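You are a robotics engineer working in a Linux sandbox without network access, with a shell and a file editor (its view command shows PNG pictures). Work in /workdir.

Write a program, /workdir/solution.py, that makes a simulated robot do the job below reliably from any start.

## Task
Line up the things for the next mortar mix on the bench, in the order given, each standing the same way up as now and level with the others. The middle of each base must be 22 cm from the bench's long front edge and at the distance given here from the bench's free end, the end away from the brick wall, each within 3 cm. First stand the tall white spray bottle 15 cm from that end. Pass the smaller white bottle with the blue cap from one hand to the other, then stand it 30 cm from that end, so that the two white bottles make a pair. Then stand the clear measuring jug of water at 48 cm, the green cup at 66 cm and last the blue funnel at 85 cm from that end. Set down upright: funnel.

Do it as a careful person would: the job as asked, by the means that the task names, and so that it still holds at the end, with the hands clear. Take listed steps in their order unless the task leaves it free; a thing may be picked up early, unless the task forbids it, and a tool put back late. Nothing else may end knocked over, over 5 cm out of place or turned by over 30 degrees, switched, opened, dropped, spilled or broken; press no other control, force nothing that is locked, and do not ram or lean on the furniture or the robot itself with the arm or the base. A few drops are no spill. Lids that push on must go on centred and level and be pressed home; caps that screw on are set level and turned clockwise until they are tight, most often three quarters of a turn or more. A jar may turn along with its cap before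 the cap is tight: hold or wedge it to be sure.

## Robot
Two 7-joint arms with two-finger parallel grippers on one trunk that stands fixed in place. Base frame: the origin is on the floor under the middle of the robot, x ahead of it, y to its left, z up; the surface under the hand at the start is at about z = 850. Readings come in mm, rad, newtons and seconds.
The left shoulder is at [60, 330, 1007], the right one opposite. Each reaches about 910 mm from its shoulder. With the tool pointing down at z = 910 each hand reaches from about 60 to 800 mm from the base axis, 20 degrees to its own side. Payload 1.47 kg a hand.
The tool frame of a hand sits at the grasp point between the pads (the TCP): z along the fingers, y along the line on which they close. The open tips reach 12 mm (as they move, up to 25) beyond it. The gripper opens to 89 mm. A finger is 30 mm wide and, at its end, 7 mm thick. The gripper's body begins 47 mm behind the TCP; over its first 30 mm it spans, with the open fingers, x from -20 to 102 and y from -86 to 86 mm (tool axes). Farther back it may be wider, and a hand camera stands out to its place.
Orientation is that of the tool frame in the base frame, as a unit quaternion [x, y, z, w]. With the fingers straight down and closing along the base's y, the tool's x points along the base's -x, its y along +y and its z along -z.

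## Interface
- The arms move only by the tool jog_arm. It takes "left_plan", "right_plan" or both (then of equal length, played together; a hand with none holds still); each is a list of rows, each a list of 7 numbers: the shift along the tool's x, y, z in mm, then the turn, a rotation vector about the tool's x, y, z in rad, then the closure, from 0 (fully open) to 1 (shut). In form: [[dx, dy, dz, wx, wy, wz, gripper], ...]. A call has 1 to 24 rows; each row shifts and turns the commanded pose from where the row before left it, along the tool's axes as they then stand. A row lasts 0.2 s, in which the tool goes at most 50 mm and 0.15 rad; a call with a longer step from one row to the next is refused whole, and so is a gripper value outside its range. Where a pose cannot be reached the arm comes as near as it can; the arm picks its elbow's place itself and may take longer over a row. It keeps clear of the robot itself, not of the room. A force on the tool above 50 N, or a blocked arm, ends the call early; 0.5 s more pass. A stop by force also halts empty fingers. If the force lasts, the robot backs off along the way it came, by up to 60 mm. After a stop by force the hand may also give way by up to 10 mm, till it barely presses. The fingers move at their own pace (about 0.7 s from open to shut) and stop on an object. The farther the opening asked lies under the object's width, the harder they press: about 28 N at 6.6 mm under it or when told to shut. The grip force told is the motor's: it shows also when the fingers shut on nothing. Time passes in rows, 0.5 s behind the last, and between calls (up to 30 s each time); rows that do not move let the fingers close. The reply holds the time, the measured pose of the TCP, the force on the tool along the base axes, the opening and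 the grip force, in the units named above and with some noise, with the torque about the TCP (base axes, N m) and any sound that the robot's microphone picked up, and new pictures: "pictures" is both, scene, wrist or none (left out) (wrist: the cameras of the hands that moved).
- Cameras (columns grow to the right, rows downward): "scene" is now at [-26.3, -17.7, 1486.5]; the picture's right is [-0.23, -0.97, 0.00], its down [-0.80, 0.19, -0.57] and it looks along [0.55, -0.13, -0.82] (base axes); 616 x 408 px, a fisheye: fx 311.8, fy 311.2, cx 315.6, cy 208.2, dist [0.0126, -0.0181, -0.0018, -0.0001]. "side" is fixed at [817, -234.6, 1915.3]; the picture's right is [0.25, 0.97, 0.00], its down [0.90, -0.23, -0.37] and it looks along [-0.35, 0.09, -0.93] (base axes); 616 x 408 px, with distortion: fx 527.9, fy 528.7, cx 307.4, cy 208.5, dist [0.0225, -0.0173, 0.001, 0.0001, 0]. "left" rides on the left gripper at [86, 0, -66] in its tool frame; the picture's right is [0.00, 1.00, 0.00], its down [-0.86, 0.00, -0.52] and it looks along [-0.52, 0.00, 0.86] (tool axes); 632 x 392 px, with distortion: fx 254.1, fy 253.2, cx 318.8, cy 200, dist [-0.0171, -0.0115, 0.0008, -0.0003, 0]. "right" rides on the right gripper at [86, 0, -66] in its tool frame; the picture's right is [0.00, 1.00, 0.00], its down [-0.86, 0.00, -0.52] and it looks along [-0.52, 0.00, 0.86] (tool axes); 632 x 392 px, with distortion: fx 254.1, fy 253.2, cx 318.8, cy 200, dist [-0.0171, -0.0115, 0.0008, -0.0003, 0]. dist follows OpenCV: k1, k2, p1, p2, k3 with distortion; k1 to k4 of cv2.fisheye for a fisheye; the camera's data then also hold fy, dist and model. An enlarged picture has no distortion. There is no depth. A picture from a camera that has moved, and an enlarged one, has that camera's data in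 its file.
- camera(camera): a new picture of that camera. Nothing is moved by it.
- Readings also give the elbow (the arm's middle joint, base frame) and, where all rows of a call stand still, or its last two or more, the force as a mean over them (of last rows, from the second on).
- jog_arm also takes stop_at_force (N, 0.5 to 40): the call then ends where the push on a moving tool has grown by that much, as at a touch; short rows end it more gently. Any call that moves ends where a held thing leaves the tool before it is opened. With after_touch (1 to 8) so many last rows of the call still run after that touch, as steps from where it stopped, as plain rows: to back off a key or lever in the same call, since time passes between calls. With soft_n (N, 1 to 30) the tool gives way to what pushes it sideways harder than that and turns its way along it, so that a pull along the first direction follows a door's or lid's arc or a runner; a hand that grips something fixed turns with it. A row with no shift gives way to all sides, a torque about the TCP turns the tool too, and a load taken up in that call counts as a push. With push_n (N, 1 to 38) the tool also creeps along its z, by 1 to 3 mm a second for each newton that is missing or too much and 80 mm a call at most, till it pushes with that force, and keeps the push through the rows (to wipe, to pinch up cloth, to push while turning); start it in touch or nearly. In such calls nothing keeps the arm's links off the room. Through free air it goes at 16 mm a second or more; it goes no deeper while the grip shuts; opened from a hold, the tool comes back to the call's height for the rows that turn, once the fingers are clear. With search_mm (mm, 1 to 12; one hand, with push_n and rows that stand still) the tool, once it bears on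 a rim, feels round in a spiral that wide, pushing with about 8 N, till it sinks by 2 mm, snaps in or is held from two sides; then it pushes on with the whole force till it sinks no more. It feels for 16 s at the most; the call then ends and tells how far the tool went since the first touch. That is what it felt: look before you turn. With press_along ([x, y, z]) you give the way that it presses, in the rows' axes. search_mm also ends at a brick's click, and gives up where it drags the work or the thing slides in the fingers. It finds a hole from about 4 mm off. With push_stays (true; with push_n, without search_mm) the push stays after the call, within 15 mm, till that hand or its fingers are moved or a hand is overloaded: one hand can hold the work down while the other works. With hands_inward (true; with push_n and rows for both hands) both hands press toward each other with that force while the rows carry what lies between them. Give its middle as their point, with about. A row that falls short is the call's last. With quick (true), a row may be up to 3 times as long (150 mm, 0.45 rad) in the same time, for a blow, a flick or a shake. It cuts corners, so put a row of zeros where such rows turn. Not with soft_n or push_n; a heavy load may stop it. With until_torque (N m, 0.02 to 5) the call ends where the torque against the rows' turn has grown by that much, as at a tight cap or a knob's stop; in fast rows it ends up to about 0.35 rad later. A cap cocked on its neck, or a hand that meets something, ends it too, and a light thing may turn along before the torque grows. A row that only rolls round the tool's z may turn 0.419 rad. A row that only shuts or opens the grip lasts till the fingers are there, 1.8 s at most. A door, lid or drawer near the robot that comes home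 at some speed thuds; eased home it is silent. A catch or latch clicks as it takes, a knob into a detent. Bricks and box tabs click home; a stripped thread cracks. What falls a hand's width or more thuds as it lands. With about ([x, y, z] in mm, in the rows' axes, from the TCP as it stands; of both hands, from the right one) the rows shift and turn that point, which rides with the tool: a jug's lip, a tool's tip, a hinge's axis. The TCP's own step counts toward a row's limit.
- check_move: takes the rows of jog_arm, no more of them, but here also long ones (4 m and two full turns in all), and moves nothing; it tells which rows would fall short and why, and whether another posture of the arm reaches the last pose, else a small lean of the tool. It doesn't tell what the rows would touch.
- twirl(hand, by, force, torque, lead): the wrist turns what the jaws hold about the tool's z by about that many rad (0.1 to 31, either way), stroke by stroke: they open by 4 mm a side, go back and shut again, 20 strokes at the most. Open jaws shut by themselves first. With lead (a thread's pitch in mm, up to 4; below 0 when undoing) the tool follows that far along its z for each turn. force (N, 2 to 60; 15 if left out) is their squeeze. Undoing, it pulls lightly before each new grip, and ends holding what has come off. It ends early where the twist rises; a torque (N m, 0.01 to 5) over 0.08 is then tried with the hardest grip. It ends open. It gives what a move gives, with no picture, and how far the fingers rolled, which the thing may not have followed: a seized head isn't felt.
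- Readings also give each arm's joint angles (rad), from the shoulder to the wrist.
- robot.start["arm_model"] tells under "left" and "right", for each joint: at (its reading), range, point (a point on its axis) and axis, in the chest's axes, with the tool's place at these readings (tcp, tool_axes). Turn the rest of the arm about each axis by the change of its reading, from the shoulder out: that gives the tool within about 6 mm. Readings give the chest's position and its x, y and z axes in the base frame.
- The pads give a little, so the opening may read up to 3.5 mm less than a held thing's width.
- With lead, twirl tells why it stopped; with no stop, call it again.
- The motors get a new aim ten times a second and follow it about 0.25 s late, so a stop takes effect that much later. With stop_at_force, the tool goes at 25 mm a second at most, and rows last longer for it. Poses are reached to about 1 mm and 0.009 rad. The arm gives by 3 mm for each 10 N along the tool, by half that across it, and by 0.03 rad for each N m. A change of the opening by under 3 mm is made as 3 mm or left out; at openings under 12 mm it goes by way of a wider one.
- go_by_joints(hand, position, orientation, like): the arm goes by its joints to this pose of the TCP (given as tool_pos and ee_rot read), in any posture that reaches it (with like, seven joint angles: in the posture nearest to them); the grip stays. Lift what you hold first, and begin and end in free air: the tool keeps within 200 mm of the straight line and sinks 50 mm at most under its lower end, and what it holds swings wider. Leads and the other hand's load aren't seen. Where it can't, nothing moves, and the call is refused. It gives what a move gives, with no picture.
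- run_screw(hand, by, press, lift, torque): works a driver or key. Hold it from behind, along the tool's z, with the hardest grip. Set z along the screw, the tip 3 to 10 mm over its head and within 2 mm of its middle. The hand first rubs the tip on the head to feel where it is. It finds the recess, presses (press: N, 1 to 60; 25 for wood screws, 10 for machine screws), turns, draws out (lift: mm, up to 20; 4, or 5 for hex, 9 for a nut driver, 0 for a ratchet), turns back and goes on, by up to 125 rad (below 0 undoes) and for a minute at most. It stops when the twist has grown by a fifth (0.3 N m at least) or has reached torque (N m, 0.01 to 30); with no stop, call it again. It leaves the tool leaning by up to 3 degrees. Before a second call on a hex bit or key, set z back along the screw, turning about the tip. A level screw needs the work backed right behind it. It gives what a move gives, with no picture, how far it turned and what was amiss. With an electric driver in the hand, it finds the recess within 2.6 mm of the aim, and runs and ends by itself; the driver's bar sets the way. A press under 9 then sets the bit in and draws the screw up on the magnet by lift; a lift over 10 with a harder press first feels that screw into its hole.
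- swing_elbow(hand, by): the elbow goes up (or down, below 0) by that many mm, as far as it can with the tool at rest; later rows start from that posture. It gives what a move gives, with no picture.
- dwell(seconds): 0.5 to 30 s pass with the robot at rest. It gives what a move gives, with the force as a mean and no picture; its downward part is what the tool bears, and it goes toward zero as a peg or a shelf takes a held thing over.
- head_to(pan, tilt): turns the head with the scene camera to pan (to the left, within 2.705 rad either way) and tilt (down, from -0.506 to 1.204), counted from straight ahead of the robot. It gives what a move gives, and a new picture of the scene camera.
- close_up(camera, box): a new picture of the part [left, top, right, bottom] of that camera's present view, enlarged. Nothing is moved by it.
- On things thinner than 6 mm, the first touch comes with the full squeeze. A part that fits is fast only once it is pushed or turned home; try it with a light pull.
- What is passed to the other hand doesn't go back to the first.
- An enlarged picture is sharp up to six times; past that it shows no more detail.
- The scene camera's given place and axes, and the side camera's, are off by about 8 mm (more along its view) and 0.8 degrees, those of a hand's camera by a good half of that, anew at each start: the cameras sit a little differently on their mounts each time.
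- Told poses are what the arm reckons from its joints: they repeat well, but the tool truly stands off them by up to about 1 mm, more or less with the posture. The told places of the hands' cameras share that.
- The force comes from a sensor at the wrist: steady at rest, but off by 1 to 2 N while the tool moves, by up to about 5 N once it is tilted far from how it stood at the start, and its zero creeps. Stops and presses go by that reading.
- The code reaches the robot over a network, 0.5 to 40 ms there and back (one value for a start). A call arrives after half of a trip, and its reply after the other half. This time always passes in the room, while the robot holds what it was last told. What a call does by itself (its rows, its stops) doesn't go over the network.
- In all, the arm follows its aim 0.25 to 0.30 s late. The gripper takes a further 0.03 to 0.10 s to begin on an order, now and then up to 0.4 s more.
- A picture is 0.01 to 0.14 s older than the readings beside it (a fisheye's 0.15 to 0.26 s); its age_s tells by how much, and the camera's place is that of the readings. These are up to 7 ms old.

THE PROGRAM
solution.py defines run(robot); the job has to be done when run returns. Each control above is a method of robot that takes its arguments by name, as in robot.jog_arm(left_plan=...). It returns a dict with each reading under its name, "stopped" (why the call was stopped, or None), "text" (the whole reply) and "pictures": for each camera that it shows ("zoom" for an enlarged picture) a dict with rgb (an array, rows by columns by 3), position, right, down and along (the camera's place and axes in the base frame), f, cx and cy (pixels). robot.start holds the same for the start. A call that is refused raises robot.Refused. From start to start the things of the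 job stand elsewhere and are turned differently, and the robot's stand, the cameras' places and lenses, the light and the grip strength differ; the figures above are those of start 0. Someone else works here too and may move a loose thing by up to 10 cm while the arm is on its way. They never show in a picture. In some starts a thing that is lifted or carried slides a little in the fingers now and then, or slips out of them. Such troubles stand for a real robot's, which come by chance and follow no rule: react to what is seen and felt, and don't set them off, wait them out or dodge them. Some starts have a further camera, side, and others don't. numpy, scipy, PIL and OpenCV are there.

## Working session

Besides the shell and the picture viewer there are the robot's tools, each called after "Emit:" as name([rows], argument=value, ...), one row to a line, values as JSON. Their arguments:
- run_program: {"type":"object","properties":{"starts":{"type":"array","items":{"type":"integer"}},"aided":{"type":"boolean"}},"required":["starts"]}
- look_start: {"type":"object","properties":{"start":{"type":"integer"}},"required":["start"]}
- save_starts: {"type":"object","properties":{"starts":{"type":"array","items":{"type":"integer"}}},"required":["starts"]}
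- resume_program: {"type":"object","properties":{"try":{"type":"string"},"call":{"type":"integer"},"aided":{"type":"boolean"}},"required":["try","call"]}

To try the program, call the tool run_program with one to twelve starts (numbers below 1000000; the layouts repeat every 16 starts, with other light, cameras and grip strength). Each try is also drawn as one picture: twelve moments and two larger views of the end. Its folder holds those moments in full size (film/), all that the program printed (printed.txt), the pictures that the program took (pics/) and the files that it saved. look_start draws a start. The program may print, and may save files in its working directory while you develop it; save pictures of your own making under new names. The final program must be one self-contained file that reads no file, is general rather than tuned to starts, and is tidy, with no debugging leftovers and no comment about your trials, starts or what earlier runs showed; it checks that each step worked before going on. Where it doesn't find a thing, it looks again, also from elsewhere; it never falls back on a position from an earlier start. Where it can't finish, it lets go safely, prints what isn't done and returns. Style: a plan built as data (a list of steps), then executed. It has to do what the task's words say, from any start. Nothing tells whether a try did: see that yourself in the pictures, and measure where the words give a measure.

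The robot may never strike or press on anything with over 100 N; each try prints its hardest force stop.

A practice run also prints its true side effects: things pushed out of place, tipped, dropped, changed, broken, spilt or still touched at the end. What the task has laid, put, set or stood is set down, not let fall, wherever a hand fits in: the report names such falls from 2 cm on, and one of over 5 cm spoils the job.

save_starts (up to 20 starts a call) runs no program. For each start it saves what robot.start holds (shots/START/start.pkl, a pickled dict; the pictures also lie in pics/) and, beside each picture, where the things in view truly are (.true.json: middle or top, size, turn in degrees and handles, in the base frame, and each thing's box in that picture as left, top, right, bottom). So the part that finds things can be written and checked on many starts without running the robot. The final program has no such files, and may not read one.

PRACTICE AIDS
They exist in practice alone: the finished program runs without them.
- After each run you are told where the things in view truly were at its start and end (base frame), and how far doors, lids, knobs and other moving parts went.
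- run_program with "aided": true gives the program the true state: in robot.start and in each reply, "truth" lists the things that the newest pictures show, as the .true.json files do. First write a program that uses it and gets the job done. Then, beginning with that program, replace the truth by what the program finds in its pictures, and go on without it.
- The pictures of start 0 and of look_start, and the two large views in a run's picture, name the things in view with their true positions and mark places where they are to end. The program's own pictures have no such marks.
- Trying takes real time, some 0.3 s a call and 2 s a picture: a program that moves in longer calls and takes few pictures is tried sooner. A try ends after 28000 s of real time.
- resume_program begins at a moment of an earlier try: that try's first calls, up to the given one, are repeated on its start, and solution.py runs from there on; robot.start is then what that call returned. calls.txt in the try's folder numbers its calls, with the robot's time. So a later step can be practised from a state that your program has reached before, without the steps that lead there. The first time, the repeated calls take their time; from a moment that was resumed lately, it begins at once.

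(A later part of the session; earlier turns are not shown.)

```bash
cd /workdir && wc -l src/* && cat src/60_job.py
```

```text
  111 src/10_head.py
  120 src/20_shapes.py
  150 src/30_arms.py
  195 src/40_views.py
  178 src/42_outlines.py
  116 src/44_eyes.py
  115 src/50_routes.py
  356 src/60_job.py
 1341 total

# ---------------------------------------------------------------- doing the job

CLOSE_ENOUGH = 10        # between a base's middle and its goal
TRIES = 10               # for each step
RELEASE_PACE = 5         # of the fingers' opening, so that a leaning thing rights itself gently
STRETCH = 5              # rows of a carry between two checks of the hold
TOUR_SHIFTS = [(0, 0, 0), (50, -90, 0), (10, 110, 20), (70, 30, -20)]    # ahead, outward, up


class Job:
    def __init__(self, robot):
        self.arms = Arms(robot)
        self.eyes = Eyes(self.arms)
        self.hold = None
        self.held_at = None      # the opening at which the hold began, and the load on the empty hand
        self.taker = {}          # things that have been passed on, and the hand they went to
        self.aimed = []          # the hand and tool pose of this try's latest grip
        self.failed = []         # those of the grips that led to trouble

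    # ---- what is where

    def goal(self, step):
        return self.eyes.bench.point(FROM_FRONT, step.from_end)

    def is_done(self, step):
        return (step.thing not in self.eyes.lost and (step.action != "pass" or step.thing in self.taker)
                and np.linalg.norm(self.eyes.poses[step.thing].p - self.goal(step)) < CLOSE_ENOUGH)

    def things(self, *ignored):
        return np.vstack([NOTHING] + [placed(KINDS[name].solid, pose) for name, pose in self.eyes.poses.items()
                                      if name not in ignored])

    def obstacles(self, *ignored):
        return np.vstack([self.things(*ignored), back_of_bench(self.eyes.bench) if self.eyes.bench else NOTHING])

    def room_at(self, name, spot):
        """Between a thing, stood at the spot, and the others."""
        return gaps(placed(KINDS[name].solid, Pose(spot, self.eyes.poses[name].R).at_height(BENCH_Z)), self.things(name))[0]

    def tour(self, shift):
        """Views from above the bench with both hands, and from the head."""
        views = []
        for hand, side in SIDE.items():
            self.park(OTHER[hand])
            for lookout in LOOKOUTS[hand]:
                with suppress(Trouble):
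                    self.travel(hand, lookout.shifted(np.multiply(shift, (1, side, 1))))
                    views.append(self.eyes.view(hand))
        return views + [self.eyes.close_up(point, 300) for point in OVERVIEW]

    def take_stock(self):
        """Make sure of the bench and of all things' places, from other lookouts where need be."""
        eyes, earlier = self.eyes, []
        if not eyes.lost:
            eyes.look_round()
        for shift in TOUR_SHIFTS:
            if not eyes.lost:
                return
            views = self.tour(shift)
            if not eyes.bench:
                earlier += views
                eyes.learn_bench(earlier)
            if eyes.bench:
                eyes.find_lost(views)
        if eyes.lost:
            raise Trouble("cannot find " + (", ".join(sorted(eyes.lost)) + " standing" if eyes.bench else "the bench"))

    # ---- empty hands

    def travel(self, hand, goal):
        arms = self.arms
        obstacles = np.vstack([self.obstacles(), arms.solid(OTHER[hand])])
        for route in itertools.islice(free_air_routes(hand, arms.pose(hand), goal, arms.opening(hand), obstacles), 24):
            if arms.can_follow((hand, route)):
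                return arms.go(hand, route)
        raise Trouble(f"the {hand} hand has no free way")

    def park(self, hand):
        if np.linalg.norm(self.arms.pose(hand).p - REST[hand].p) > 20:
            try:
                self.travel(hand, REST[hand])
            except Trouble:
                self.arms.untwist(hand)
        if self.arms.is_twisted(hand):
            self.arms.untwist(hand)

    # ---- taking hold and letting go

    def effort(self, hand, grip, thing_pose, obstacles):
        """Cost of coming in to a grip and out again; infinite where that cannot be done."""
        tool = thing_pose @ grip.tool
        cost = max(strain(hand, tool), strain(hand, tool.backed(HOVER)))
        if np.isinf(cost):
            return cost
        return (cost + crowding(way_in_gap(tool, grip.opening, obstacles))
                + 6 * sum(likeness(tool, earlier) for tried, earlier in self.failed if tried == hand))

    def take(self, hold):
        """Bring the open hand to a thing, looking on the way, and close it."""
        arms, eyes, hand, name = self.arms, self.eyes, hold.hand, hold.name
        before = eyes.poses[name]
        self.aimed = [(hand, hold.tool(before))]
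        arms.open(hand, hold.grip.opening)
        self.travel(hand, hold.tool(before).backed(HOVER))
        if eyes.look(hand, name, must_show=not self.hold) > 12 or abs(wrap(eyes.poses[name].yaw - before.yaw)) > 0.3:
            raise Trouble(f"the {name} is not where it was")
        tool = hold.tool(eyes.poses[name])
        try:
            arms.go(hand, [tool.backed(HOVER)], 100)
            arms.go(hand, [tool], 60, stop_at_force=6)
            if eyes.look(hand, name, must_show=False) > 9:
                raise Trouble(f"the {name} is not between the fingers")
            self.check_hold()
            empty_load = arms.load(hand)
            arms.fingers(hand, 0)
            if abs(arms.opening(hand) - hold.grip.width) > 4 or arms.is_empty(hand):
                raise Trouble(f"the {hand} hand has no proper hold of the {name}")
        except Trouble:
            self.let_go(hold)
            raise
        self.hold, self.held_at = hold, (arms.opening(hand), empty_load)

    def is_secure(self):
        """Whether the fingers stand as they did and bear the thing's weight."""
        hand, weight, (opening, empty_load) = self.hold.hand, KINDS[self.hold.name].weight, self.held_at
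        return (abs(self.arms.opening(hand) - opening) < 2
                and self.arms.load(hand) - empty_load > weight - max(weight / 2, 2))

    def check_hold(self):
        if self.hold and not self.is_secure():
            raise Trouble(f"the {self.hold.name} slipped in the {self.hold.hand} hand")

    def pick_up(self, hold, height):
        self.take(hold)
        self.arms.go(hold.hand, [self.arms.pose(hold.hand).shifted(height * UP)], 50)

    def held_pose(self):
        """Where the held thing is, by the hand's own place."""
        pose = self.arms.pose(self.hold.hand) @ self.hold.grip.tool.inverse()
        return Pose(pose.p, turn(pose.yaw * UP))

    def let_go(self, hold):
        self.arms.open(hold.hand, hold.grip.opening, RELEASE_PACE)
        self.arms.withdraw(hold.hand, HOVER)

    def set_down(self):
        """Lower the held thing until the bench bears it, let go, and see where it stands."""
        arms, hold, pose = self.arms, self.hold, self.held_pose()
        self.hold, self.eyes.poses[hold.name] = None, pose.at_height(BENCH_Z)
        if not arms.is_empty(hold.hand):
            arms.move(hold.hand, [arms.pose(hold.hand).shifted((BENCH_Z - pose.p[2] - 5) * UP)], 10, stop_at_force=3)
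        self.let_go(hold)
        self.eyes.look(hold.hand, hold.name)

    # ---- carrying

    def carry_route(self, target):
        """Tool poses that take the held thing to above the target, as low as there is room."""
        hold, bench = self.hold, self.eyes.bench
        tool, pose = self.arms.pose(hold.hand), self.held_pose()
        thing = placed(KINDS[hold.name].solid, pose)
        solid = np.vstack([placed(hand_solid(hold.grip.width), tool), thing])
        depth = bench.from_front(pose.p)
        deepest = CLEAR_STRIP - (bench.from_front(thing[:, :3]) + thing[:, 3]).max() + depth

        def over_bench(shifts):
            inward, along = depth + shifts @ bench.inward, shifts @ bench.along
            coming_out = (inward < depth + 15) & (np.abs(along) < 25)
            return ((inward > min(40, depth - 12)) & (bench.from_end(pose.p) + along > 40)
                    & ((inward < max(deepest, FROM_FRONT + 15)) | coming_out))

        shift = (target - pose.p) * (1, 1, 0)
        for rise in (0, 15, 70, 130, 170):
            shifts, room = level_route(solid + (0, 0, rise, 0, 0, 0), shift, self.things(hold.name), over_bench)
            route = [tool.shifted(step + rise * UP) for step in [np.zeros(3), *shifts]] + [tool.shifted(shift)]
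            if room >= 7 and self.arms.can_follow((hold.hand, route)):
                return sweep(hold.hand, [tool, *route], 20, 1)[1:]
        raise Trouble(f"there is no free way for the {hold.name}")

    def carry(self, target):
        hand, name = self.hold.hand, self.hold.name
        self.eyes.look_round(name)
        path = self.carry_route(target)
        for first in range(0, len(path), STRETCH):
            if self.arms.is_empty(hand) or self.room_at(name, self.held_pose().p) > 0:
                self.check_hold()
            self.arms.go(hand, path[first:first + STRETCH], 110)

    def carry_legs(self, hold, target, height):
        pose = self.eyes.poses[hold.name]
        start, end = hold.tool(pose), hold.tool(Pose(target, pose.R))
        return [start.backed(HOVER), start, start.shifted(height * UP), end.shifted(height * UP), end, end.backed(HOVER)]

    def choose_hold(self, name, target):
        """The easiest hold in which one hand can take a thing to the target, or None."""
        pose, obstacles = self.eyes.poses[name], self.obstacles(name)
        hands = [self.taker[name]] if name in self.taker else sorted(SIDE, key=lambda h: -SIDE[h] * (pose.p + target)[1])
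        costs = [(3 * rank + grip.cost + sum(self.effort(hand, grip, at, obstacles)
                                             for at in (pose, Pose(target, pose.R))), Hold(hand, name, grip))
                 for rank, hand in enumerate(hands) for grip in KINDS[name].grips]
        for hold in cheapest(costs)[:25]:
            self.park(OTHER[hold.hand])
            if self.arms.can_follow((hold.hand, self.carry_legs(hold, target, CARRY_HEIGHT))):
                return hold
        return None

    def move_thing(self, name, targets):
        """Take a thing to the first of the targets that a hand can bring it to."""
        for target in targets:
            hold = self.choose_hold(name, target)
            if hold:
                self.pick_up(hold, CARRY_HEIGHT)
                self.carry(target)
                return self.set_down()
        raise Trouble(f"no hand can move the {name}")

    def spare_spots(self, name, near):
        """Free spots in front of the row, nearest first."""
        spots = self.eyes.bench.point(*np.mgrid[70:100:20, 80:1200:40].reshape(2, -1))
        spots = [spot for spot in spots if self.room_at(name, spot) > 40]
        return sorted(spots, key=lambda spot: np.linalg.norm(spot - near))

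    def clear_goal(self, step):
        """Move aside whatever has come to stand where a thing is to go; returns whether anything was moved."""
        poses = self.eyes.poses
        wanted = placed(KINDS[step.thing].solid, Pose(self.goal(step), poses[step.thing].R))
        for name in poses:
            if name != step.thing and gaps(wanted, placed(KINDS[name].solid, poses[name]))[0] < 8:
                self.move_thing(name, self.spare_spots(name, poses[name].p)[:6])
                return True
        return False

    # ---- passing from hand to hand

    def meetings(self, name, giver, target):
        """Ways to pass a thing, easiest first: the giver's hold, where the hands meet, and the taker's holds."""
        pose, obstacles, taker = self.eyes.poses[name], self.obstacles(name), OTHER[giver]

        def efforts(hand, grips, at):
            return np.array([self.effort(hand, grip, at, obstacles) for grip in grips])

        firsts = KINDS[name].grips
        fixed = (np.array([[2 * first.cost + crowding(way_in_gap(second.tool, second.opening,
                                                                 placed(hand_solid(first.opening), first.tool)))
                            for second in BODY_GRIPS] for first in firsts])
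                 + efforts(giver, firsts, pose)[:, None] + efforts(taker, BODY_GRIPS, Pose(target, pose.R)))
        comes_from = unit(np.array([pose.R @ grip.tool.backed(WRIST).p * (1, 1, 0) for grip in BODY_GRIPS]))
        ways = []
        for spot in self.eyes.bench.point(*np.mgrid[70:250:40, 300:950:50].reshape(2, -1)):
            if self.room_at(name, spot) > 25:
                at = Pose(spot + PASS_HEIGHT * UP, pose.R)
                apart = np.arccos(comes_from @ unit((SHOULDER[giver] - spot) * (1, 1, 0)))
                total = (fixed + efforts(giver, firsts, at)[:, None] + efforts(taker, BODY_GRIPS, at)
                         + 6 * np.maximum(1.2 - apart, 0) + np.linalg.norm(spot - target) / 400)
                best = total.min(axis=1).argmin()
                seconds = cheapest((cost, Hold(taker, name, grip)) for cost, grip in zip(total[best], BODY_GRIPS))
                ways.append((total[best].min(), (Hold(giver, name, firsts[best]), spot, seconds[:4])))
        return cheapest(ways)

    def taking_legs(self, hold, pose, target):
        start, end = hold.tool(pose), hold.tool(Pose(target, pose.R))
        return [(hold.hand, [start.backed(HOVER), start]), (OTHER[hold.hand], [REST[OTHER[hold.hand]]]),
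                (hold.hand, [end.shifted(PASS_HEIGHT * UP), end, end.backed(HOVER)])]

    def choose_meeting(self, name, target):
        pose = self.eyes.poses[name]
        for giver in sorted(SIDE, key=lambda hand: SIDE[hand] * target[1]):
            self.park(OTHER[giver])
            for first, spot, seconds in self.meetings(name, giver, target)[:20]:
                bringing = giver, self.carry_legs(first, spot, PASS_HEIGHT)[:4]
                if self.arms.can_follow(bringing):
                    at = Pose(spot + PASS_HEIGHT * UP, pose.R)
                    for second in seconds:
                        if self.arms.can_follow(bringing, *self.taking_legs(second, at, target)):
                            return first, spot, second
        raise Trouble(f"the hands cannot meet with the {name}")

    def hand_over(self, second):
        first, name = self.hold, second.name
        self.check_hold()
        self.eyes.poses[name] = self.held_pose()
        self.take(second)
        self.let_go(first)
        self.taker[name] = second.hand
        self.park(first.hand)

    # ---- the steps

    def stand(self, step):
        start, goal = self.eyes.poses[step.thing].p, self.goal(step)
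        self.move_thing(step.thing, [goal, *self.spare_spots(step.thing, (start + goal) / 2)[:4]])

    def pass_and_stand(self, step):
        first, spot, second = self.choose_meeting(step.thing, self.goal(step))
        self.pick_up(first, PASS_HEIGHT)
        self.carry(spot)
        self.hand_over(second)
        self.carry(self.goal(step))
        self.set_down()

    def attempt(self, step):
        self.aimed = []
        try:
            if self.clear_goal(step):
                return
            if step.action == "pass" and step.thing not in self.taker:
                self.pass_and_stand(step)
            else:
                self.stand(step)
        except Trouble as trouble:
            print(f"{step.thing}: {trouble}")
            self.recover()

    def recover(self):
        """Put down what is held; unless it merely slipped, the next try starts afresh and by another grip."""
        slipped = self.hold and not self.is_secure()
        if self.hold:
            with suppress(Trouble):
                self.arms.call("dwell", seconds=0.5)
                self.set_down()
        if not slipped:
            self.failed += self.aimed
            self.clear_hands()

    def carry_out(self, plan):
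        """Work on the first step that does not hold, until all hold with the hands out of the way."""
        self.eyes.turn_head()
        for hand in SIDE:
            self.arms.untwist(hand)
        tries = Counter()
        while True:
            if not self.eyes.lost and all(map(self.is_done, plan)):
                self.clear_hands()
            self.take_stock()
            step = next((step for step in plan if not self.is_done(step)), None)
            if step is None or tries[step] == TRIES:
                return
            tries[step] += 1
            self.attempt(step)

    def clear_hands(self):
        for hand in SIDE:
            with suppress(Trouble):
                self.park(hand)


def run(robot):
    job = Job(robot)
    try:
        job.carry_out(PLAN)
    except Trouble as trouble:
        print(f"Giving up: {trouble}")
    job.clear_hands()
    for step in PLAN:
        print(f"{'Done' if job.is_done(step) else 'NOT DONE'}: {step.action} the {step.thing}")
```

```bash
cd /workdir && cat src/10_head.py src/20_shapes.py src/30_arms.py
```

```text
"""Line up the things for a mortar mix along the bench.

Units are mm, N and rad unless a name says otherwise; places are in the robot's base frame.
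"""
import itertools
from collections import Counter
from contextlib import suppress
from dataclasses import dataclass, field

import cv2
import numpy as np
from scipy import ndimage, optimize, sparse
from scipy.sparse.csgraph import dijkstra
from scipy.spatial.transform import Rotation


# ---------------------------------------------------------------- the job

@dataclass(frozen=True)
class Step:
    action: str          # "stand", or "pass" (from one hand to the other, then stand)
    thing: str
    from_end: float      # middle of the base, from the bench's free end


PLAN = [
    Step("stand", "spray bottle", 150),
    Step("pass", "small bottle", 300),
    Step("stand", "jug", 480),
    Step("stand", "cup", 660),
    Step("stand", "funnel", 850),
]
FROM_FRONT = 220         # middle of every base, from the bench's front edge
BENCH_Z = 850.0
UP = np.array([0.0, 0.0, 1.0])


class Trouble(Exception):
    """A move or a look did not work out; the step can be tried again."""


# ---------------------------------------------------------------- poses

def unit(v):
    return v / np.linalg.norm(v, axis=-1, keepdims=True)


def turn(vector):
    return Rotation.from_rotvec(vector).as_matrix()


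def flat(angle):
    return np.stack([np.cos(angle), np.sin(angle), np.zeros_like(angle, float)], axis=-1)


def wrap(angle, middle=0.0):
    return (angle - middle + np.pi) % (2 * np.pi) - np.pi + middle


@dataclass(frozen=True)
class Pose:
    p: np.ndarray
    R: np.ndarray = field(default_factory=lambda: np.eye(3))

    def __matmul__(self, other):
        return Pose(self.p + self.R @ other.p, self.R @ other.R)

    def inverse(self):
        return Pose(-self.R.T @ self.p, self.R.T)

    def place(self, points):
        return np.asarray(points) @ self.R.T + self.p

    def shifted(self, by):
        return Pose(self.p + by, self.R)

    def backed(self, distance):
        return self.shifted(-distance * self.R[:, 2])

    def at_height(self, z):
        return Pose(np.array([*self.p[:2], z]), self.R)

    @property
    def yaw(self):
        return np.arctan2(self.R[1, 0], self.R[0, 0])

    @property
    def tilt(self):
        return np.arccos(np.clip(self.R[2, 2], -1, 1))


def standing(x, y, yaw=0.0):
    return Pose(np.array([x, y, BENCH_Z]), turn(yaw * UP))


DOWN = np.diag([1.0, -1.0, -1.0])


def pointing(azimuth, lean=0.0):
    """Tool down with its camera toward azimuth; a lean above 0 swings the fingertips that way."""
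    return turn(azimuth * UP) @ DOWN @ turn([0, lean, 0])


def swing_and_twist(R):
    """Split a tool orientation into its lean from straight down and its camera's azimuth."""
    axis = np.cross(-UP, R[:, 2])
    size = np.linalg.norm(axis)
    swing = axis * np.arctan2(size, -R[2, 2]) / size if size > 1e-9 else np.zeros(3)
    x = turn(-swing) @ R[:, 0]
    return swing, np.arctan2(x[1], x[0])


# ---------------------------------------------------------------- the things and how to hold them
# A solid is an array of rows (x, y, z, radius, half height, rounding): upright cylinders grown by
# a ball.  A thing's own frame has its origin in the middle of its base.

def posts(*rows):
    """Solid from rows (x, bottom, top, radius) that stand along the thing's own x axis."""
    return np.array([[x, 0, (z0 + z1) / 2, r, (z1 - z0) / 2, 0] for x, z0, z1, r in rows], float)


def balls(rows):
    return np.array([[x, y, z, 0, 0, r] for x, y, z, r in rows], float)


NOTHING = np.zeros((0, 6))


def as_balls(solid):
    return balls((x, y, z + dz, r + s) for x, y, z, r, h, s in solid
                 for dz in np.linspace(-1, 1, 1 + int(h // 10)) * max(h - r / 2, 0))


def placed(solid, pose):
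    """The solid at a pose; only one made of balls may be tilted."""
    return np.column_stack([pose.place(solid[:, :3]), solid[:, 3:]])


def gaps(a, b, shifts=np.zeros((1, 3))):
    """Least distance between solids a and b for each shift of a."""
    least = np.full(len(shifts), np.inf)
    for x, y, z, r, h, s in b:
        d = a[None, :, :3] + shifts[:, None] - (x, y, z)
        across = np.hypot(d[..., 0], d[..., 1]) - a[:, 3] - r
        up = np.abs(d[..., 2]) - a[:, 4] - h
        gap = np.hypot(np.maximum(across, 0), np.maximum(up, 0)) + np.minimum(np.maximum(across, up), 0)
        least = np.minimum(least, (gap - a[:, 5]).min(axis=1) - s)
    return least


def finger_solid(opening):
    tip = 25 - 13 * (opening / 89) ** 2
    return balls((x, side * (opening / 2 + out), z, r) for side in (-1, 1)
                 for x, out, z, r in [(-9, 4, tip - 6, 6), (9, 4, tip - 6, 6), (-8, 6, tip - 20, 8),
                                      (8, 6, tip - 20, 8), (0, 12, tip - 40, 15), (0, 18, tip - 58, 16)])


def palm_solid(opening):
    knuckle = opening / 2 + 22
    return balls([(0, y, -67, 20) for y in (-knuckle, -knuckle / 2, 0, knuckle / 2, knuckle)]
                 + [(0, y, -92, 22) for y in (-knuckle + 6, knuckle - 6)]
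                 + [(0, y, -105, 34) for y in (-22, 22)]
                 + [(0, 0, -140, 45), (0, 0, -190, 50), (0, 0, -245, 62)]
                 + [(82, y, -67, 20) for y in (-8, 8)] + [(50, 0, -95, 18)])


def hand_solid(opening):
    return np.vstack([finger_solid(opening), palm_solid(opening)])


@dataclass(frozen=True)
class Grip:
    tool: Pose           # in the thing's frame
    opening: float       # of the fingers on the way in and out
    width: float         # of what they close on
    cost: float = 0.0


def top_grips(height, width, opening, azimuths, leans):
    return [Grip(Pose(height * UP, pointing(np.radians(a), np.radians(lean))), opening, width,
                 abs(lean) * (0.04 if lean > 0 else 0.06))
            for a in azimuths for lean in leans]


def rim_grips(height, radius, slope, width, azimuths, leans):
    """One finger inside and one outside, both flat against the sloping wall."""
    grips = []
    for a, side, lean in itertools.product(np.radians(azimuths), (-1, 1), leans):
        R = turn(slope * flat(a + np.pi / 2)) @ pointing(a + side * np.pi / 2, np.radians(lean))
        grips.append(Grip(Pose(radius * flat(a) + height * UP, R), 44, width + 0.06 * lean, 0.04 * lean))
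    return grips


def side_grips(height, width, back, azimuths, leans):
    """Round the body, with the hand's camera underneath."""
    return [Grip(Pose(height * UP + back * flat(np.radians(a)), pointing(np.radians(a), -np.radians(lean))),
                 89, width) for a in azimuths for lean in leans]


ALL_ROUND = range(0, 360, 15)


@dataclass(frozen=True)
class Kind:
    height: float
    weight: float
    solid: np.ndarray
    grips: list


KINDS = {
    "spray bottle": Kind(
        270, 8.0, posts((0, 0, 115, 31), (-25, 0, 115, 29), (25, 0, 115, 29), (0, 115, 150, 44), (0, 150, 225, 24),
                   (-42, 188, 270, 15), (-20, 225, 270, 16), (0, 225, 270, 16), (26, 212, 265, 16)),
        top_grips(258, 24, 70, (0, 180), (0, 15, -15, 30, 42))),
    "small bottle": Kind(
        168, 3.0, posts((0, 0, 118, 36), (0, 118, 135, 31), (0, 135, 168, 20)),
        top_grips(163, 37, 75, ALL_ROUND, (0, 20))),
    "jug": Kind(
        145, 4.6, posts((0, 0, 70, 55), (0, 70, 145, 60), (-58, 120, 145, 15), (72, 122, 140, 12), (92, 28, 138, 11)),
        rim_grips(123, 56.5, 0.06, 5, [s * a for s in (-1, 1) for a in (45, 60, 75, 90, 105, 120, 135)],
                  (0, 15, 30, 42))),
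    "cup": Kind(
        85, 0.9, posts((0, 0, 40, 46), (0, 40, 85, 52)),
        rim_grips(66, 47.5, 0.134, 4.5, ALL_ROUND, (0, 20))),
    "funnel": Kind(
        125, 0.5, posts((0, 0, 20, 58), (0, 20, 45, 46), (0, 45, 70, 27), (0, 70, 125, 8), (66, 0, 6, 13)),
        top_grips(102, 18, 60, ALL_ROUND, (0, 20))),
}
BODY_GRIPS = side_grips(92, 70, 4, ALL_ROUND, (55,))


# ---------------------------------------------------------------- the arms

SIDE = {"left": 1, "right": -1}
OTHER = {"left": "right", "right": "left"}
FULL_OPENING = 89.0
WRIST = 247.0            # behind the grasp point
MOST_ROWS = 24
SHOULDER = {hand: np.array([60.0, 330.0 * side, 1007.0]) for hand, side in SIDE.items()}
REST = {hand: Pose(np.array([330.0, 420.0 * side, 1230.0]), pointing(-side * 1.5, 0.4)) for hand, side in SIDE.items()}
REST_POSTURE = [-0.2, -0.4, -0.3, 1.7, 0.3, 2.0, -1.9]      # elbow up, no joint near its limit


def roll_middle(hand):
    """The camera azimuth at which the wrist is in the middle of its roll."""
    return -SIDE[hand] * 0.7


def strain(hand, pose):
    """Rough cost of a tool pose for an arm; infinite where it is surely out of reach."""
    to_wrist = pose.backed(WRIST).p - SHOULDER[hand]
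    along = to_wrist @ pose.R[:, 2]
    stretch = np.hypot(along, np.linalg.norm(to_wrist - along * pose.R[:, 2]) - 76)
    lean = np.linalg.norm(pose.R[:2, 2])
    roll = abs(wrap(swing_and_twist(pose.R)[1] - roll_middle(hand))) * (1 if lean < 0.75 else 0.5)
    if not 120 < stretch < 645 or roll > 2.9:
        return np.inf
    crooked = lean - pose.R[:, 2] @ unit((pose.p - SHOULDER[hand]) * (1, 1, 0))
    return (max(stretch - 590, 0) * 0.04 + max(260 - stretch, 0) * 0.03 + max(roll - 1.6, 0) ** 2 + 0.1 * roll
            + 8 * crooked ** 2)


def sweep(hand, poses, shift, angle):
    """Poses along a path, at most shift and angle apart; the wrist rolls the way it has room."""
    path = []
    for a, b in itertools.pairwise(poses):
        (swing_a, twist_a), (swing_b, twist_b) = swing_and_twist(a.R), swing_and_twist(b.R)
        twist = wrap(twist_b, roll_middle(hand)) - wrap(twist_a, roll_middle(hand))
        if abs(wrap(twist)) < 0.3:
            twist = wrap(twist)
        count = int(max(np.linalg.norm(b.p - a.p) / shift,
                        (abs(twist) + np.linalg.norm(swing_b - swing_a)) / angle)) + 1
        path += [Pose(a.p + t * (b.p - a.p), turn(swing_a + t * (swing_b - swing_a)) @ pointing(twist_a + t * twist))
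                 for t in np.arange(1, count + 1) / count]
    return path


class Arms:
    """The robot's moves and readings."""

    def __init__(self, robot):
        self.robot = robot
        self.now = robot.start
        self.closure = {hand: 0.0 for hand in SIDE}

    def call(self, control, **arguments):
        try:
            reply = getattr(self.robot, control)(**arguments)
        except self.robot.Refused as refusal:
            raise Trouble(f"{control} was refused: {refusal}") from None
        if "left_tool_pos" in reply:
            self.now = reply
        return reply

    def pose(self, hand):
        return Pose(np.array(self.now[hand + "_tool_pos"], float),
                    Rotation.from_quat(self.now[hand + "_ee_rot"]).as_matrix())

    def opening(self, hand):
        return self.now[hand + "_finger_gap"]

    def is_empty(self, hand):
        """Whether fingers that were told to shut have met nothing."""
        return self.opening(hand) < 1.5

    def load(self, hand):
        """The downward force on the tool."""
        return -self.now[hand + "_wrist_force"][2]

    def solid(self, hand):
        """The hand and its arm as they stand."""
        joints = [self.pose(hand).backed(WRIST).p, np.array(self.now[hand + "_elbow"]), SHOULDER[hand]]
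        links = balls((*point, 55) for a, b in itertools.pairwise(joints) for point in np.linspace(a, b, 7))
        return np.vstack([placed(hand_solid(self.opening(hand)), self.pose(hand)), links])

    def rows(self, hand, poses):
        steps = [a.inverse() @ b for a, b in itertools.pairwise(poses)]
        return [[*map(float, step.p), *map(float, Rotation.from_matrix(step.R).as_rotvec()), self.closure[hand]]
                for step in steps]

    def can_follow(self, *legs):
        """Whether the legs, each a hand and its poses, are in reach one after the other."""
        paths = {hand: [self.pose(hand)] for hand, _ in legs}
        for mover, poses in legs:
            leg = sweep(mover, [paths[mover][-1], *poses], 5000, 1.2)
            for hand, path in paths.items():
                path += leg if hand == mover else [path[-1]] * len(leg)
        kept = np.unique(np.linspace(0, len(path) - 1, MOST_ROWS + 1).round().astype(int))
        plans = {hand + "_plan": self.rows(hand, [path[i] for i in kept]) for hand, path in paths.items()}
        try:
            return "fall short" not in self.call("check_move", **plans)["text"]
        except Trouble:
            return False

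    def move(self, hand, poses, speed=200, **guard):
        """Follow the poses; returns why the move was stopped, or None."""
        path = sweep(hand, [self.pose(hand), *poses], speed * 0.2, 0.14)
        for first in range(0, len(path), MOST_ROWS):
            rows = self.rows(hand, [self.pose(hand), *path[first:first + MOST_ROWS]])
            stopped = self.call("jog_arm", **{hand + "_plan": rows}, **guard)["stopped"]
            if stopped:
                return stopped
        return None

    def go(self, hand, poses, speed=200, **guard):
        """Follow the poses to their end, or raise Trouble."""
        stopped = self.move(hand, poses, speed, **guard)
        short = np.linalg.norm(self.pose(hand).p - poses[-1].p)
        if stopped or short > 8:
            raise Trouble(f"the {hand} hand stopped {short:.0f} mm short ({stopped})")

    def withdraw(self, hand, distance):
        """Draw a hand back along its fingers or, where the arm cannot do that, straight up."""
        tool = self.pose(hand)
        back = tool.backed(distance)
        self.move(hand, [back if self.can_follow((hand, [back])) else tool.shifted(1.3 * distance * UP)], 120)

    def is_twisted(self, hand):
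        return np.abs(np.subtract(self.now[hand + "_joint angles"], REST_POSTURE)).max() > 0.9

    def untwist(self, hand):
        """Rise above all things, then go by the joints to the resting place and posture."""
        self.move(hand, [self.pose(hand).at_height(max(self.pose(hand).p[2], REST[hand].p[2]))])
        self.call("go_by_joints", hand=hand, position=REST[hand].p.tolist(), like=REST_POSTURE,
                  orientation=Rotation.from_matrix(REST[hand].R).as_quat().tolist())

    def fingers(self, hand, opening, steps=1):
        rows = [[0.0] * 6 + [float(1 - width / FULL_OPENING)]
                for width in np.linspace(min(self.opening(hand), FULL_OPENING), opening, steps + 1)[1:]]
        self.closure[hand] = rows[-1][-1]
        self.call("jog_arm", **{hand + "_plan": rows})

    def open(self, hand, opening, pace=FULL_OPENING):
        """Set the fingers' opening, by pace at a time, and make sure of it."""
        for _ in range(3):
            missing = abs(self.opening(hand) - opening)
            if missing < 4 and self.closure[hand] == 1 - opening / FULL_OPENING:
                return
            self.fingers(hand, opening, int(missing / pace) + 1)
        raise Trouble(f"the {hand} hand's fingers do not open")
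```

```bash
cd /workdir && cat src/40_views.py src/42_outlines.py
```

```text
# ---------------------------------------------------------------- pictures

CAMERAS = ("scene", "left", "right")
MOUNT_DOUBT = np.array([[9, 9, 14, 0.015, 0.015, 0.015]] + [[5, 5, 5, 0.008, 0.008, 0.008]] * 2)
BENCH_TINT = np.array([1.13, 1.0, 0.88])        # of the bench's top in white light


def sample(image, pixels, outside=0.0):
    """The image's values at pixels of shape (rows, columns, 2)."""
    return cv2.remap(image, pixels.astype(np.float32), None, cv2.INTER_LINEAR,
                     borderMode=cv2.BORDER_CONSTANT, borderValue=(outside,) * 4)


def blurred(image, sigma):
    return cv2.GaussianBlur(image, (0, 0), sigma)


def hidden(points, eye, blockers):
    """Which points lie behind one of the balls."""
    rays = unit(points - eye)
    to = blockers[:, :3] - eye
    along = rays @ to.T
    near = (to ** 2).sum(axis=1) - along ** 2 < blockers[:, 5] ** 2
    return (near & (along > 0) & (along < np.linalg.norm(points - eye, axis=1)[:, None])).any(axis=1)


class View:
    """A picture with the place it was taken from."""

    def __init__(self, camera, picture, robot):
        self.camera = camera
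        self.rgb = picture["rgb"].astype(np.float32) + 6
        self.size = np.array(self.rgb.shape[1::-1])
        self.focal = np.array([picture["f"], picture.get("fy", picture["f"])])
        self.centre = np.array([picture["cx"], picture["cy"]])
        self.fisheye = picture.get("model") == "fisheye"
        self.dist = np.array(picture.get("dist", np.zeros(5)), float)
        axes = np.column_stack([picture[axis] for axis in ("right", "down", "along")])
        self.told = Pose(np.array(picture["position"], float), Rotation.from_matrix(axes).as_matrix())
        self.pose = self.told
        self.white = np.ones(3, np.float32)
        self.robot = robot[np.linalg.norm(robot[:, :3] - self.pose.p, axis=1) > robot[:, 5] + 10]
        self.fields = {}

    def remount(self, mount):
        """Correct the told place by a shift and a turn in the camera's own axes."""
        self.pose = self.told @ Pose(mount[:3], turn(mount[3:]))

    def project(self, points):
        """Pixels of points; far outside the picture for those that the lens cannot see."""
        local = (points - self.pose.p) @ self.pose.R
        x, y, z, k = local[..., 0], local[..., 1], local[..., 2], self.dist
        off_axis = np.hypot(x, y) + 1e-6
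        if self.fisheye:
            angle = np.arctan2(off_axis, z)
            scale = angle * np.polyval([*k[::-1], 1], angle ** 2) / off_axis
            x, y, seen = x * scale, y * scale, angle < 1.05
        else:
            seen = z > 0.5 * off_axis
            x, y = x / np.where(seen, z, 1e9), y / np.where(seen, z, 1e9)
            r2 = x * x + y * y
            scale = 1 + r2 * (k[0] + r2 * (k[1] + r2 * k[4]))
            x, y = (x * scale + 2 * k[2] * x * y + k[3] * (r2 + 2 * x * x),
                    y * scale + 2 * k[3] * x * y + k[2] * (r2 + 2 * y * y))
        return np.where(seen[..., None], np.stack([x, y], axis=-1) * self.focal + self.centre, -1e4)

    def holds(self, pixels):
        return ((pixels >= 1) & (pixels <= self.size - 2)).all(axis=-1)

    def from_above(self):
        """The picture laid onto the plane of the bench's top, and where it covers that plane."""
        pixels = self.project(PLANE)
        behind = hidden(PLANE[::4, ::4].reshape(-1, 3), self.pose.p, self.robot).reshape(PLANE[::4, ::4].shape[:2])
        behind = np.kron(ndimage.binary_dilation(behind), np.ones((4, 4), bool))
        return sample(self.rgb, pixels, 1.0), self.holds(pixels) & ~behind


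PLANE_CELL = 2.0
PLANE = np.stack(np.meshgrid(np.arange(160, 1000, PLANE_CELL), np.arange(-880, 800, PLANE_CELL), [BENCH_Z],
                             indexing="ij"), axis=-1)[:, :, 0]


def bench_colour(views):
    """The bench's usual colour in the pictures of one camera: that of the warmer half of its top."""
    near = (PLANE[..., 0] > 420) & (PLANE[..., 0] < 650) & (np.abs(PLANE[..., 1]) < 420)
    colours = np.vstack([image[covered & near] for image, covered in map(View.from_above, views)])
    warmth = colours[:, 0] / colours[:, 2]
    return np.median(colours[warmth > np.median(warmth)], axis=0)


def tan_share(image, colour):
    """1 where a picture has the bench's tan, 0 where it is grey or of another colour."""
    red, green, blue = np.moveaxis(np.log(blurred(image, 1.0) / colour), -1, 0)
    return (np.clip((0.2 - np.abs(red - blue)) / 0.1, 0, 1) * (np.abs(red + blue - 2 * green) < 0.15)
            * (np.abs(green) < 0.7))


def matches_on_bench(first, second, reach):
    """Pairs of places on the plane where two views from above show the same patch of the bench."""
    half, pairs = 14, []
    (texture_a, usable_a), (texture_b, usable_b) = first, second
    rim = half + reach
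    for i, j in np.argwhere((usable_a & usable_b)[rim:-rim:half, rim:-rim:half]) * half + rim:
        fit = cv2.matchTemplate(texture_b[i - rim:i + rim + 1, j - rim:j + rim + 1],
                                texture_a[i - half:i + half + 1, j - half:j + half + 1], cv2.TM_CCOEFF_NORMED)
        a, b = np.unravel_index(fit.argmax(), fit.shape)
        if fit[a, b] > 0.6 and 0 < a < 2 * reach and 0 < b < 2 * reach:
            peak = [(line[0] - line[2]) / (2 * (line[0] + line[2] - 2 * line[1]) - 1e-9)
                    for line in (fit[a - 1:a + 2, b], fit[a, b - 1:b + 2])]
            shift = (np.array([a, b]) - reach + peak) * PLANE_CELL
            pairs.append([PLANE[i, j], PLANE[i, j] + [*shift, 0]])
    return np.array(pairs).reshape(-1, 2, 3)


def calibrate(views, colours):
    """Mount corrections, one row a camera, that make all views agree on the marks on the bench."""
    mounts = np.zeros((len(CAMERAS), 6))
    for reach, tolerance in ((20, 4.0), (5, 1.0)):
        maps = []
        for view in views:
            image, covered = view.from_above()
            warmth = np.log(image[..., 0] / image[..., 2]) - 0.7 * np.log(image[..., 1])
            tan = cv2.blur(tan_share(image, colours[view.camera]), (29, 29))
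            maps.append((np.clip(blurred(warmth, 1.2) - blurred(warmth, 7), -0.15, 0.15),
                         ndimage.minimum_filter(covered, 29) & (tan > 0.45)))
        rays = []
        for (a, first), (b, second) in itertools.combinations(zip(views, maps), 2):
            if a.camera != "scene" or b.camera != "scene":
                pairs = matches_on_bench(first, second, reach)
                rays.append([(view, view.pose.inverse().place(pairs[:, k])) for k, view in enumerate((a, b))])

        def misfit(scaled):
            for view in views:
                view.remount((scaled.reshape(-1, 6) * MOUNT_DOUBT)[CAMERAS.index(view.camera)])
            apart = []
            for pair in rays:
                hits = []
                for view, local in pair:
                    ray = local @ view.pose.R.T
                    hits.append(view.pose.p[:2] + ray[:, :2] * (BENCH_Z - view.pose.p[2]) / ray[:, 2:])
                apart.append((hits[0] - hits[1]).ravel() / tolerance)
            return np.concatenate([*apart, 0.5 * scaled])

        best = optimize.least_squares(misfit, (mounts / MOUNT_DOUBT).ravel(), loss="cauchy").x
        agreeing = int((np.abs(misfit(best)[:-best.size]) < 2).sum()) // 2
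        mounts = best.reshape(-1, 6) * MOUNT_DOUBT
    return mounts, agreeing


@dataclass(frozen=True)
class Bench:
    corner: np.ndarray   # where the front edge meets the free end
    inward: np.ndarray
    along: np.ndarray

    def point(self, from_front, from_end):
        return self.corner + np.multiply.outer(from_front, self.inward) + np.multiply.outer(from_end, self.along)

    def from_front(self, points):
        return (points - self.corner) @ self.inward

    def from_end(self, points):
        return (points - self.corner) @ self.along


def find_bench(views, colours):
    """The bench's front edge and free end, and how clear they are: the lines at which the tan of its top stops.

    A view only counts for lines that its camera stands inside of; from outside, the shelf below looks the same.
    """
    maps = []
    for view in views:
        image, covered = view.from_above()
        maps.append((view.pose.p, tan_share(image, colours[view.camera]), covered))
    marks = np.arange(-1200, 1200, PLANE_CELL)

    def strongest_step(direction, where):
        steps, weights = np.zeros(len(marks)), np.zeros(len(marks))
        for eye, tan, covered in maps:
            bins = ((PLANE[where & covered] @ direction - marks[0]) / PLANE_CELL + 0.5).astype(int)
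            count = np.bincount(bins, minlength=len(marks))
            profile = np.bincount(bins, tan[where & covered], len(marks)) / np.maximum(count, 1)
            weight = ndimage.minimum_filter1d(count, 25) * (marks < eye @ direction)
            steps += weight * np.convolve(profile, [0.03] * 10 + [0.3, 0.4, -0.4, -0.3] + [-0.03] * 10, "same")
            weights += weight
        steps /= weights + 60
        return steps.max(), marks[steps.argmax()] - PLANE_CELL / 2

    middle = (np.abs(PLANE[..., 1] + 120) < 560) & (PLANE[..., 0] < 620)
    angles = np.radians(np.arange(-15, 15.1, 0.15))
    (front_step, front), angle = max((strongest_step(flat(angle), middle), angle) for angle in angles)
    inward, along = flat(angle), flat(angle - np.pi / 2)
    end_step, end = strongest_step(along, (np.abs(PLANE @ inward - front - 170) < 160) & (PLANE[..., 1] > 100))
    return Bench(front * inward + end * along + BENCH_Z * UP, inward, along), min(front_step, end_step)

# ---------------------------------------------------------------- finding things by their outlines

@dataclass(frozen=True)
class Part:
    cue: str             # what shows its outline: "green", "blue", "edge" (any colour) or "glass"
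    corners: np.ndarray  # of a convex body, in the thing's frame
    marks: int           # how many points of its outline are looked at
    round: bool = True   # looks the same however the thing is turned


def rings(*rows):
    """Corners on level rings, from rows (height, radius) or (height, radius along x, radius along y)."""
    circle = flat(np.linspace(0, 2 * np.pi, 32, endpoint=False))
    return np.vstack([circle * (radii[0], radii[-1], 0) + z * UP for z, *radii in rows])


def slab(width, *corners):
    """Corners of a flat body across the thing's y, from its side view's corners (x, z)."""
    return np.array([[x, side * width / 2, z] for x, z in corners for side in (-1, 1)], float)


PARTS = {       # each thing from the top down
    "spray bottle": [
        Part("edge", slab(23, (-43, 268), (22, 268), (33, 255), (39, 230), (-43, 250)), 36, False),
        Part("green", slab(16, (-57, 251), (-57, 267), (-44, 267), (-44, 251)), 10, False),
        Part("green", rings((203, 16.5), (226, 16.5)), 20),
        Part("edge", rings((2, 54, 30), (104, 54, 30), (176, 14)), 40, False)],
    "small bottle": [
        Part("blue", rings((152, 18.5), (168, 18.5)), 40),
        Part("edge", rings((0, 34), (3, 35), (116, 35), (140, 15.5)), 40)],
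    "jug": [
        Part("glass", rings((144, 59)), 36),
        Part("glass", rings((44, 50.5)), 36),
        Part("glass", rings((0, 50), (145, 58.5)), 40),
        Part("glass", slab(18, (58, 134), (93, 134), (93, 131), (58, 131)), 10, False),
        Part("glass", slab(19, (91, 128), (98, 128), (98, 32), (91, 32)), 16, False)],
    "cup": [
        Part("green", rings((0, 40), (85, 51.5)), 60)],
    "funnel": [
        Part("blue", rings((70, 7.5), (125, 5)), 20),
        Part("blue", rings((0, 57.5), (5, 57.5), (70, 7.5)), 60),
        Part("blue", slab(22, (56, 0), (76, 0), (76, 3), (56, 3)), 10, False)],
}


def within(points, polygon):
    sides = np.roll(polygon, -1, axis=0) - polygon
    to = points[:, None] - polygon
    return (sides[:, 0] * to[..., 1] - sides[:, 1] * to[..., 0] > 0).all(axis=1)


def outline(parts, eye):
    """Points of the parts' outlines as seen from eye, the outline's direction at each, and their cues."""
    ahead = unit(parts[0].corners.mean(axis=0) + parts[-1].corners.mean(axis=0) - 2 * eye)
    right = unit(np.array([ahead[1] + 1e-6, -ahead[0], 0]))
    axes = np.column_stack([right, np.cross(ahead, right), ahead])

    def on_screen(points):
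        local = (points - eye) @ axes
        return local[:, :2] / np.maximum(local[:, 2:], 5)

    hulls = [part.corners[cv2.convexHull(np.float32(on_screen(part.corners)), returnPoints=False)[:, 0]]
             for part in parts]
    lines = []
    for k, (part, hull) in enumerate(zip(parts, hulls)):
        sides = np.roll(hull, -1, axis=0) - hull
        ends = np.cumsum(np.linalg.norm(sides @ axes[:, :2], axis=1) + 1e-6)
        where = np.interp((np.arange(part.marks) + 0.5) / part.marks * ends[-1], [0, *ends], range(len(hull) + 1))
        side = where.astype(int)
        points = hull[side] + (where - side)[:, None] * sides[side]
        shown = np.ones(part.marks, bool)
        for j, other in enumerate(parts):
            if other.cue != "glass" and (j < k or j > k and other.cue == part.cue != "edge"):
                shown &= ~within(on_screen(points), on_screen(hulls[j]))
        lines.append((points[shown], unit(sides[side][shown]), np.full(shown.sum(), part.cue)))
    return map(np.concatenate, zip(*lines))


def gradient(image):
    return cv2.Sobel(image, -1, 1, 0, scale=1 / 8), cv2.Sobel(image, -1, 0, 1, scale=1 / 8)


def cue_at(view, cue, blur, pixels):
    """Two numbers a pixel: the way into a colour, or the doubled angle of an edge's normal."""
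    key, stride = ("edge" if cue == "glass" else cue, blur), int(max(blur / 2, 1))
    if key not in view.fields:
        logs = np.log(blurred(view.rgb / view.white, 0.8))
        red, green, blue = np.moveaxis(logs, -1, 0)
        if cue in ("green", "blue"):
            share = green - np.maximum(red, blue) - 0.08 if cue == "green" else np.minimum(blue - red - 0.3, blue - green)
            field = np.dstack(gradient(blurred(np.clip(share / 0.16, 0, 1), blur))) * 2.5 * np.hypot(blur, 0.8)
        else:
            gx, gy = gradient(logs)
            tensor = np.dstack([(gx * gx - gy * gy).sum(axis=2), 2 * (gx * gy).sum(axis=2), (gx * gx + gy * gy).sum(axis=2)])
            noise = np.median(tensor[..., 2])
            tensor = blurred(tensor / np.sqrt(tensor[..., 2:] + noise), blur)
            field = tensor[..., :2] / (0.6 * tensor[..., 2:] + 0.4 * blurred(tensor[..., 2:], 2.5 * blur)[..., None])
        view.fields[key] = field[::stride, ::stride].astype(np.float32)
    return sample(view.fields[key], pixels / stride)


def match(views, parts, pose, shifts, reach, blockers):
    """For each shift of the pose: how well the views show the outline, and how many views' worth of it is in sight."""
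    total, seen = np.zeros(len(shifts)), np.zeros(len(shifts))
    count = sum(part.marks for part in parts)
    for view in views:
        eye = view.pose.p
        points, directions, cues = outline(parts, pose.inverse().place(eye))
        points, directions = pose.place(points), directions @ pose.R.T
        pixels, further = view.project(np.array([points, points + directions]))
        shown = (np.abs(pixels - view.size / 2) < 0.7 * view.size).all(axis=1)
        shown &= ~hidden(points, eye, np.vstack([view.robot, blockers]))
        normals = np.arctan2(*((further - pixels) * (1, -1)).T)
        blur = 2.0 ** np.clip(np.round(np.log2(reach * view.focal[0] / np.linalg.norm(pose.p + 80 * UP - eye))), 0, 4)
        for cue in set(cues[shown]):
            chosen = shown & (cues == cue)
            angle = normals[chosen] * (1 if cue in ("green", "blue") else 2)
            pixels = view.project(points[chosen] + shifts[:, None])
            field, inside = cue_at(view, cue, blur, pixels), view.holds(pixels)
            total += (inside * (field[..., 0] * np.cos(angle) + field[..., 1] * np.sin(angle))).sum(axis=1) / count
            seen += inside.sum(axis=1) / count
    return total / (seen + 0.15), seen


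@dataclass(frozen=True)
class Sighting:
    pose: Pose
    fit: float           # near 1 where the whole outline shows, near 0 for a wrong guess
    seen: float          # how many views' worth of the outline could be looked at


def best_nearby(views, parts, pose, span, step, blockers):
    """The best fit within span of the pose."""
    line = np.arange(-span, span + step / 2, step)
    shifts = np.array([[x, y, 0] for x in line for y in line])
    fit, seen = match(views, parts, pose, shifts, max(0.55 * step, 1.1), blockers)
    return Sighting(pose.shifted(shifts[fit.argmax()]), fit.max(), seen[fit.argmax()])


def best_turned(views, parts, pose, span, step, turns, blockers, flank=0):
    """The pose that fits best when turned by one of the turns (degrees); small turns are kept as small as may be.

    A small part such as a handle shows as a narrow peak: it counts by how it stands out from flank turns further on.
    """
    sightings = [best_nearby(views, parts, Pose(pose.p, turn(angle * UP) @ pose.R), span, step, blockers)
                 for angle in np.radians(turns)]
    fits = np.array([sighting.fit for sighting in sightings])
    if flank:
        fits = fits - np.maximum(np.roll(fits, flank), np.roll(fits, -flank))
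    elif np.ptp(turns) < 90:
        fits = fits - 0.002 * np.abs(turns)
    return sightings[fits.argmax()].pose


def refine(views, name, pose, blockers, swing=12):
    """The best fit close to the pose, turned by up to swing degrees."""
    parts = PARTS[name]
    turning = [part for part in parts if not part.round]
    if not turning:
        pose = best_nearby(views, parts, pose, 16, 4, blockers).pose
    elif 2 * len(turning) > len(parts):
        pose = best_turned(views, parts, pose, 16, 4, range(-swing, swing + 1, 12), blockers)
        pose = best_turned(views, parts, pose, 4, 2, range(-6, 7, 2), blockers)
    else:
        for span, step in ((16, 4), (3, 1)):
            pose = best_nearby(views, [part for part in parts if part.round], pose, span, step, blockers).pose
        pose = best_turned(views, parts, pose, 0, 2, range(-swing, swing + 1, 3), blockers, flank=4 * (swing == 180))
    return best_nearby(views, parts, pose, 4, 1, blockers)


def search(views, name, spots, blockers):
    """The best fit within 50 mm of any of the spots, turned any way."""
    parts = [part for part in PARTS[name] if part.round]
    rough = [best_nearby(views, parts, Pose(spot), 48, 8, blockers) for spot in spots]
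    rough.sort(key=lambda sighting: -sighting.fit)
    return max((refine(views, name, sighting.pose, blockers, 180) for sighting in rough[:4]),
               key=lambda sighting: sighting.fit)
```

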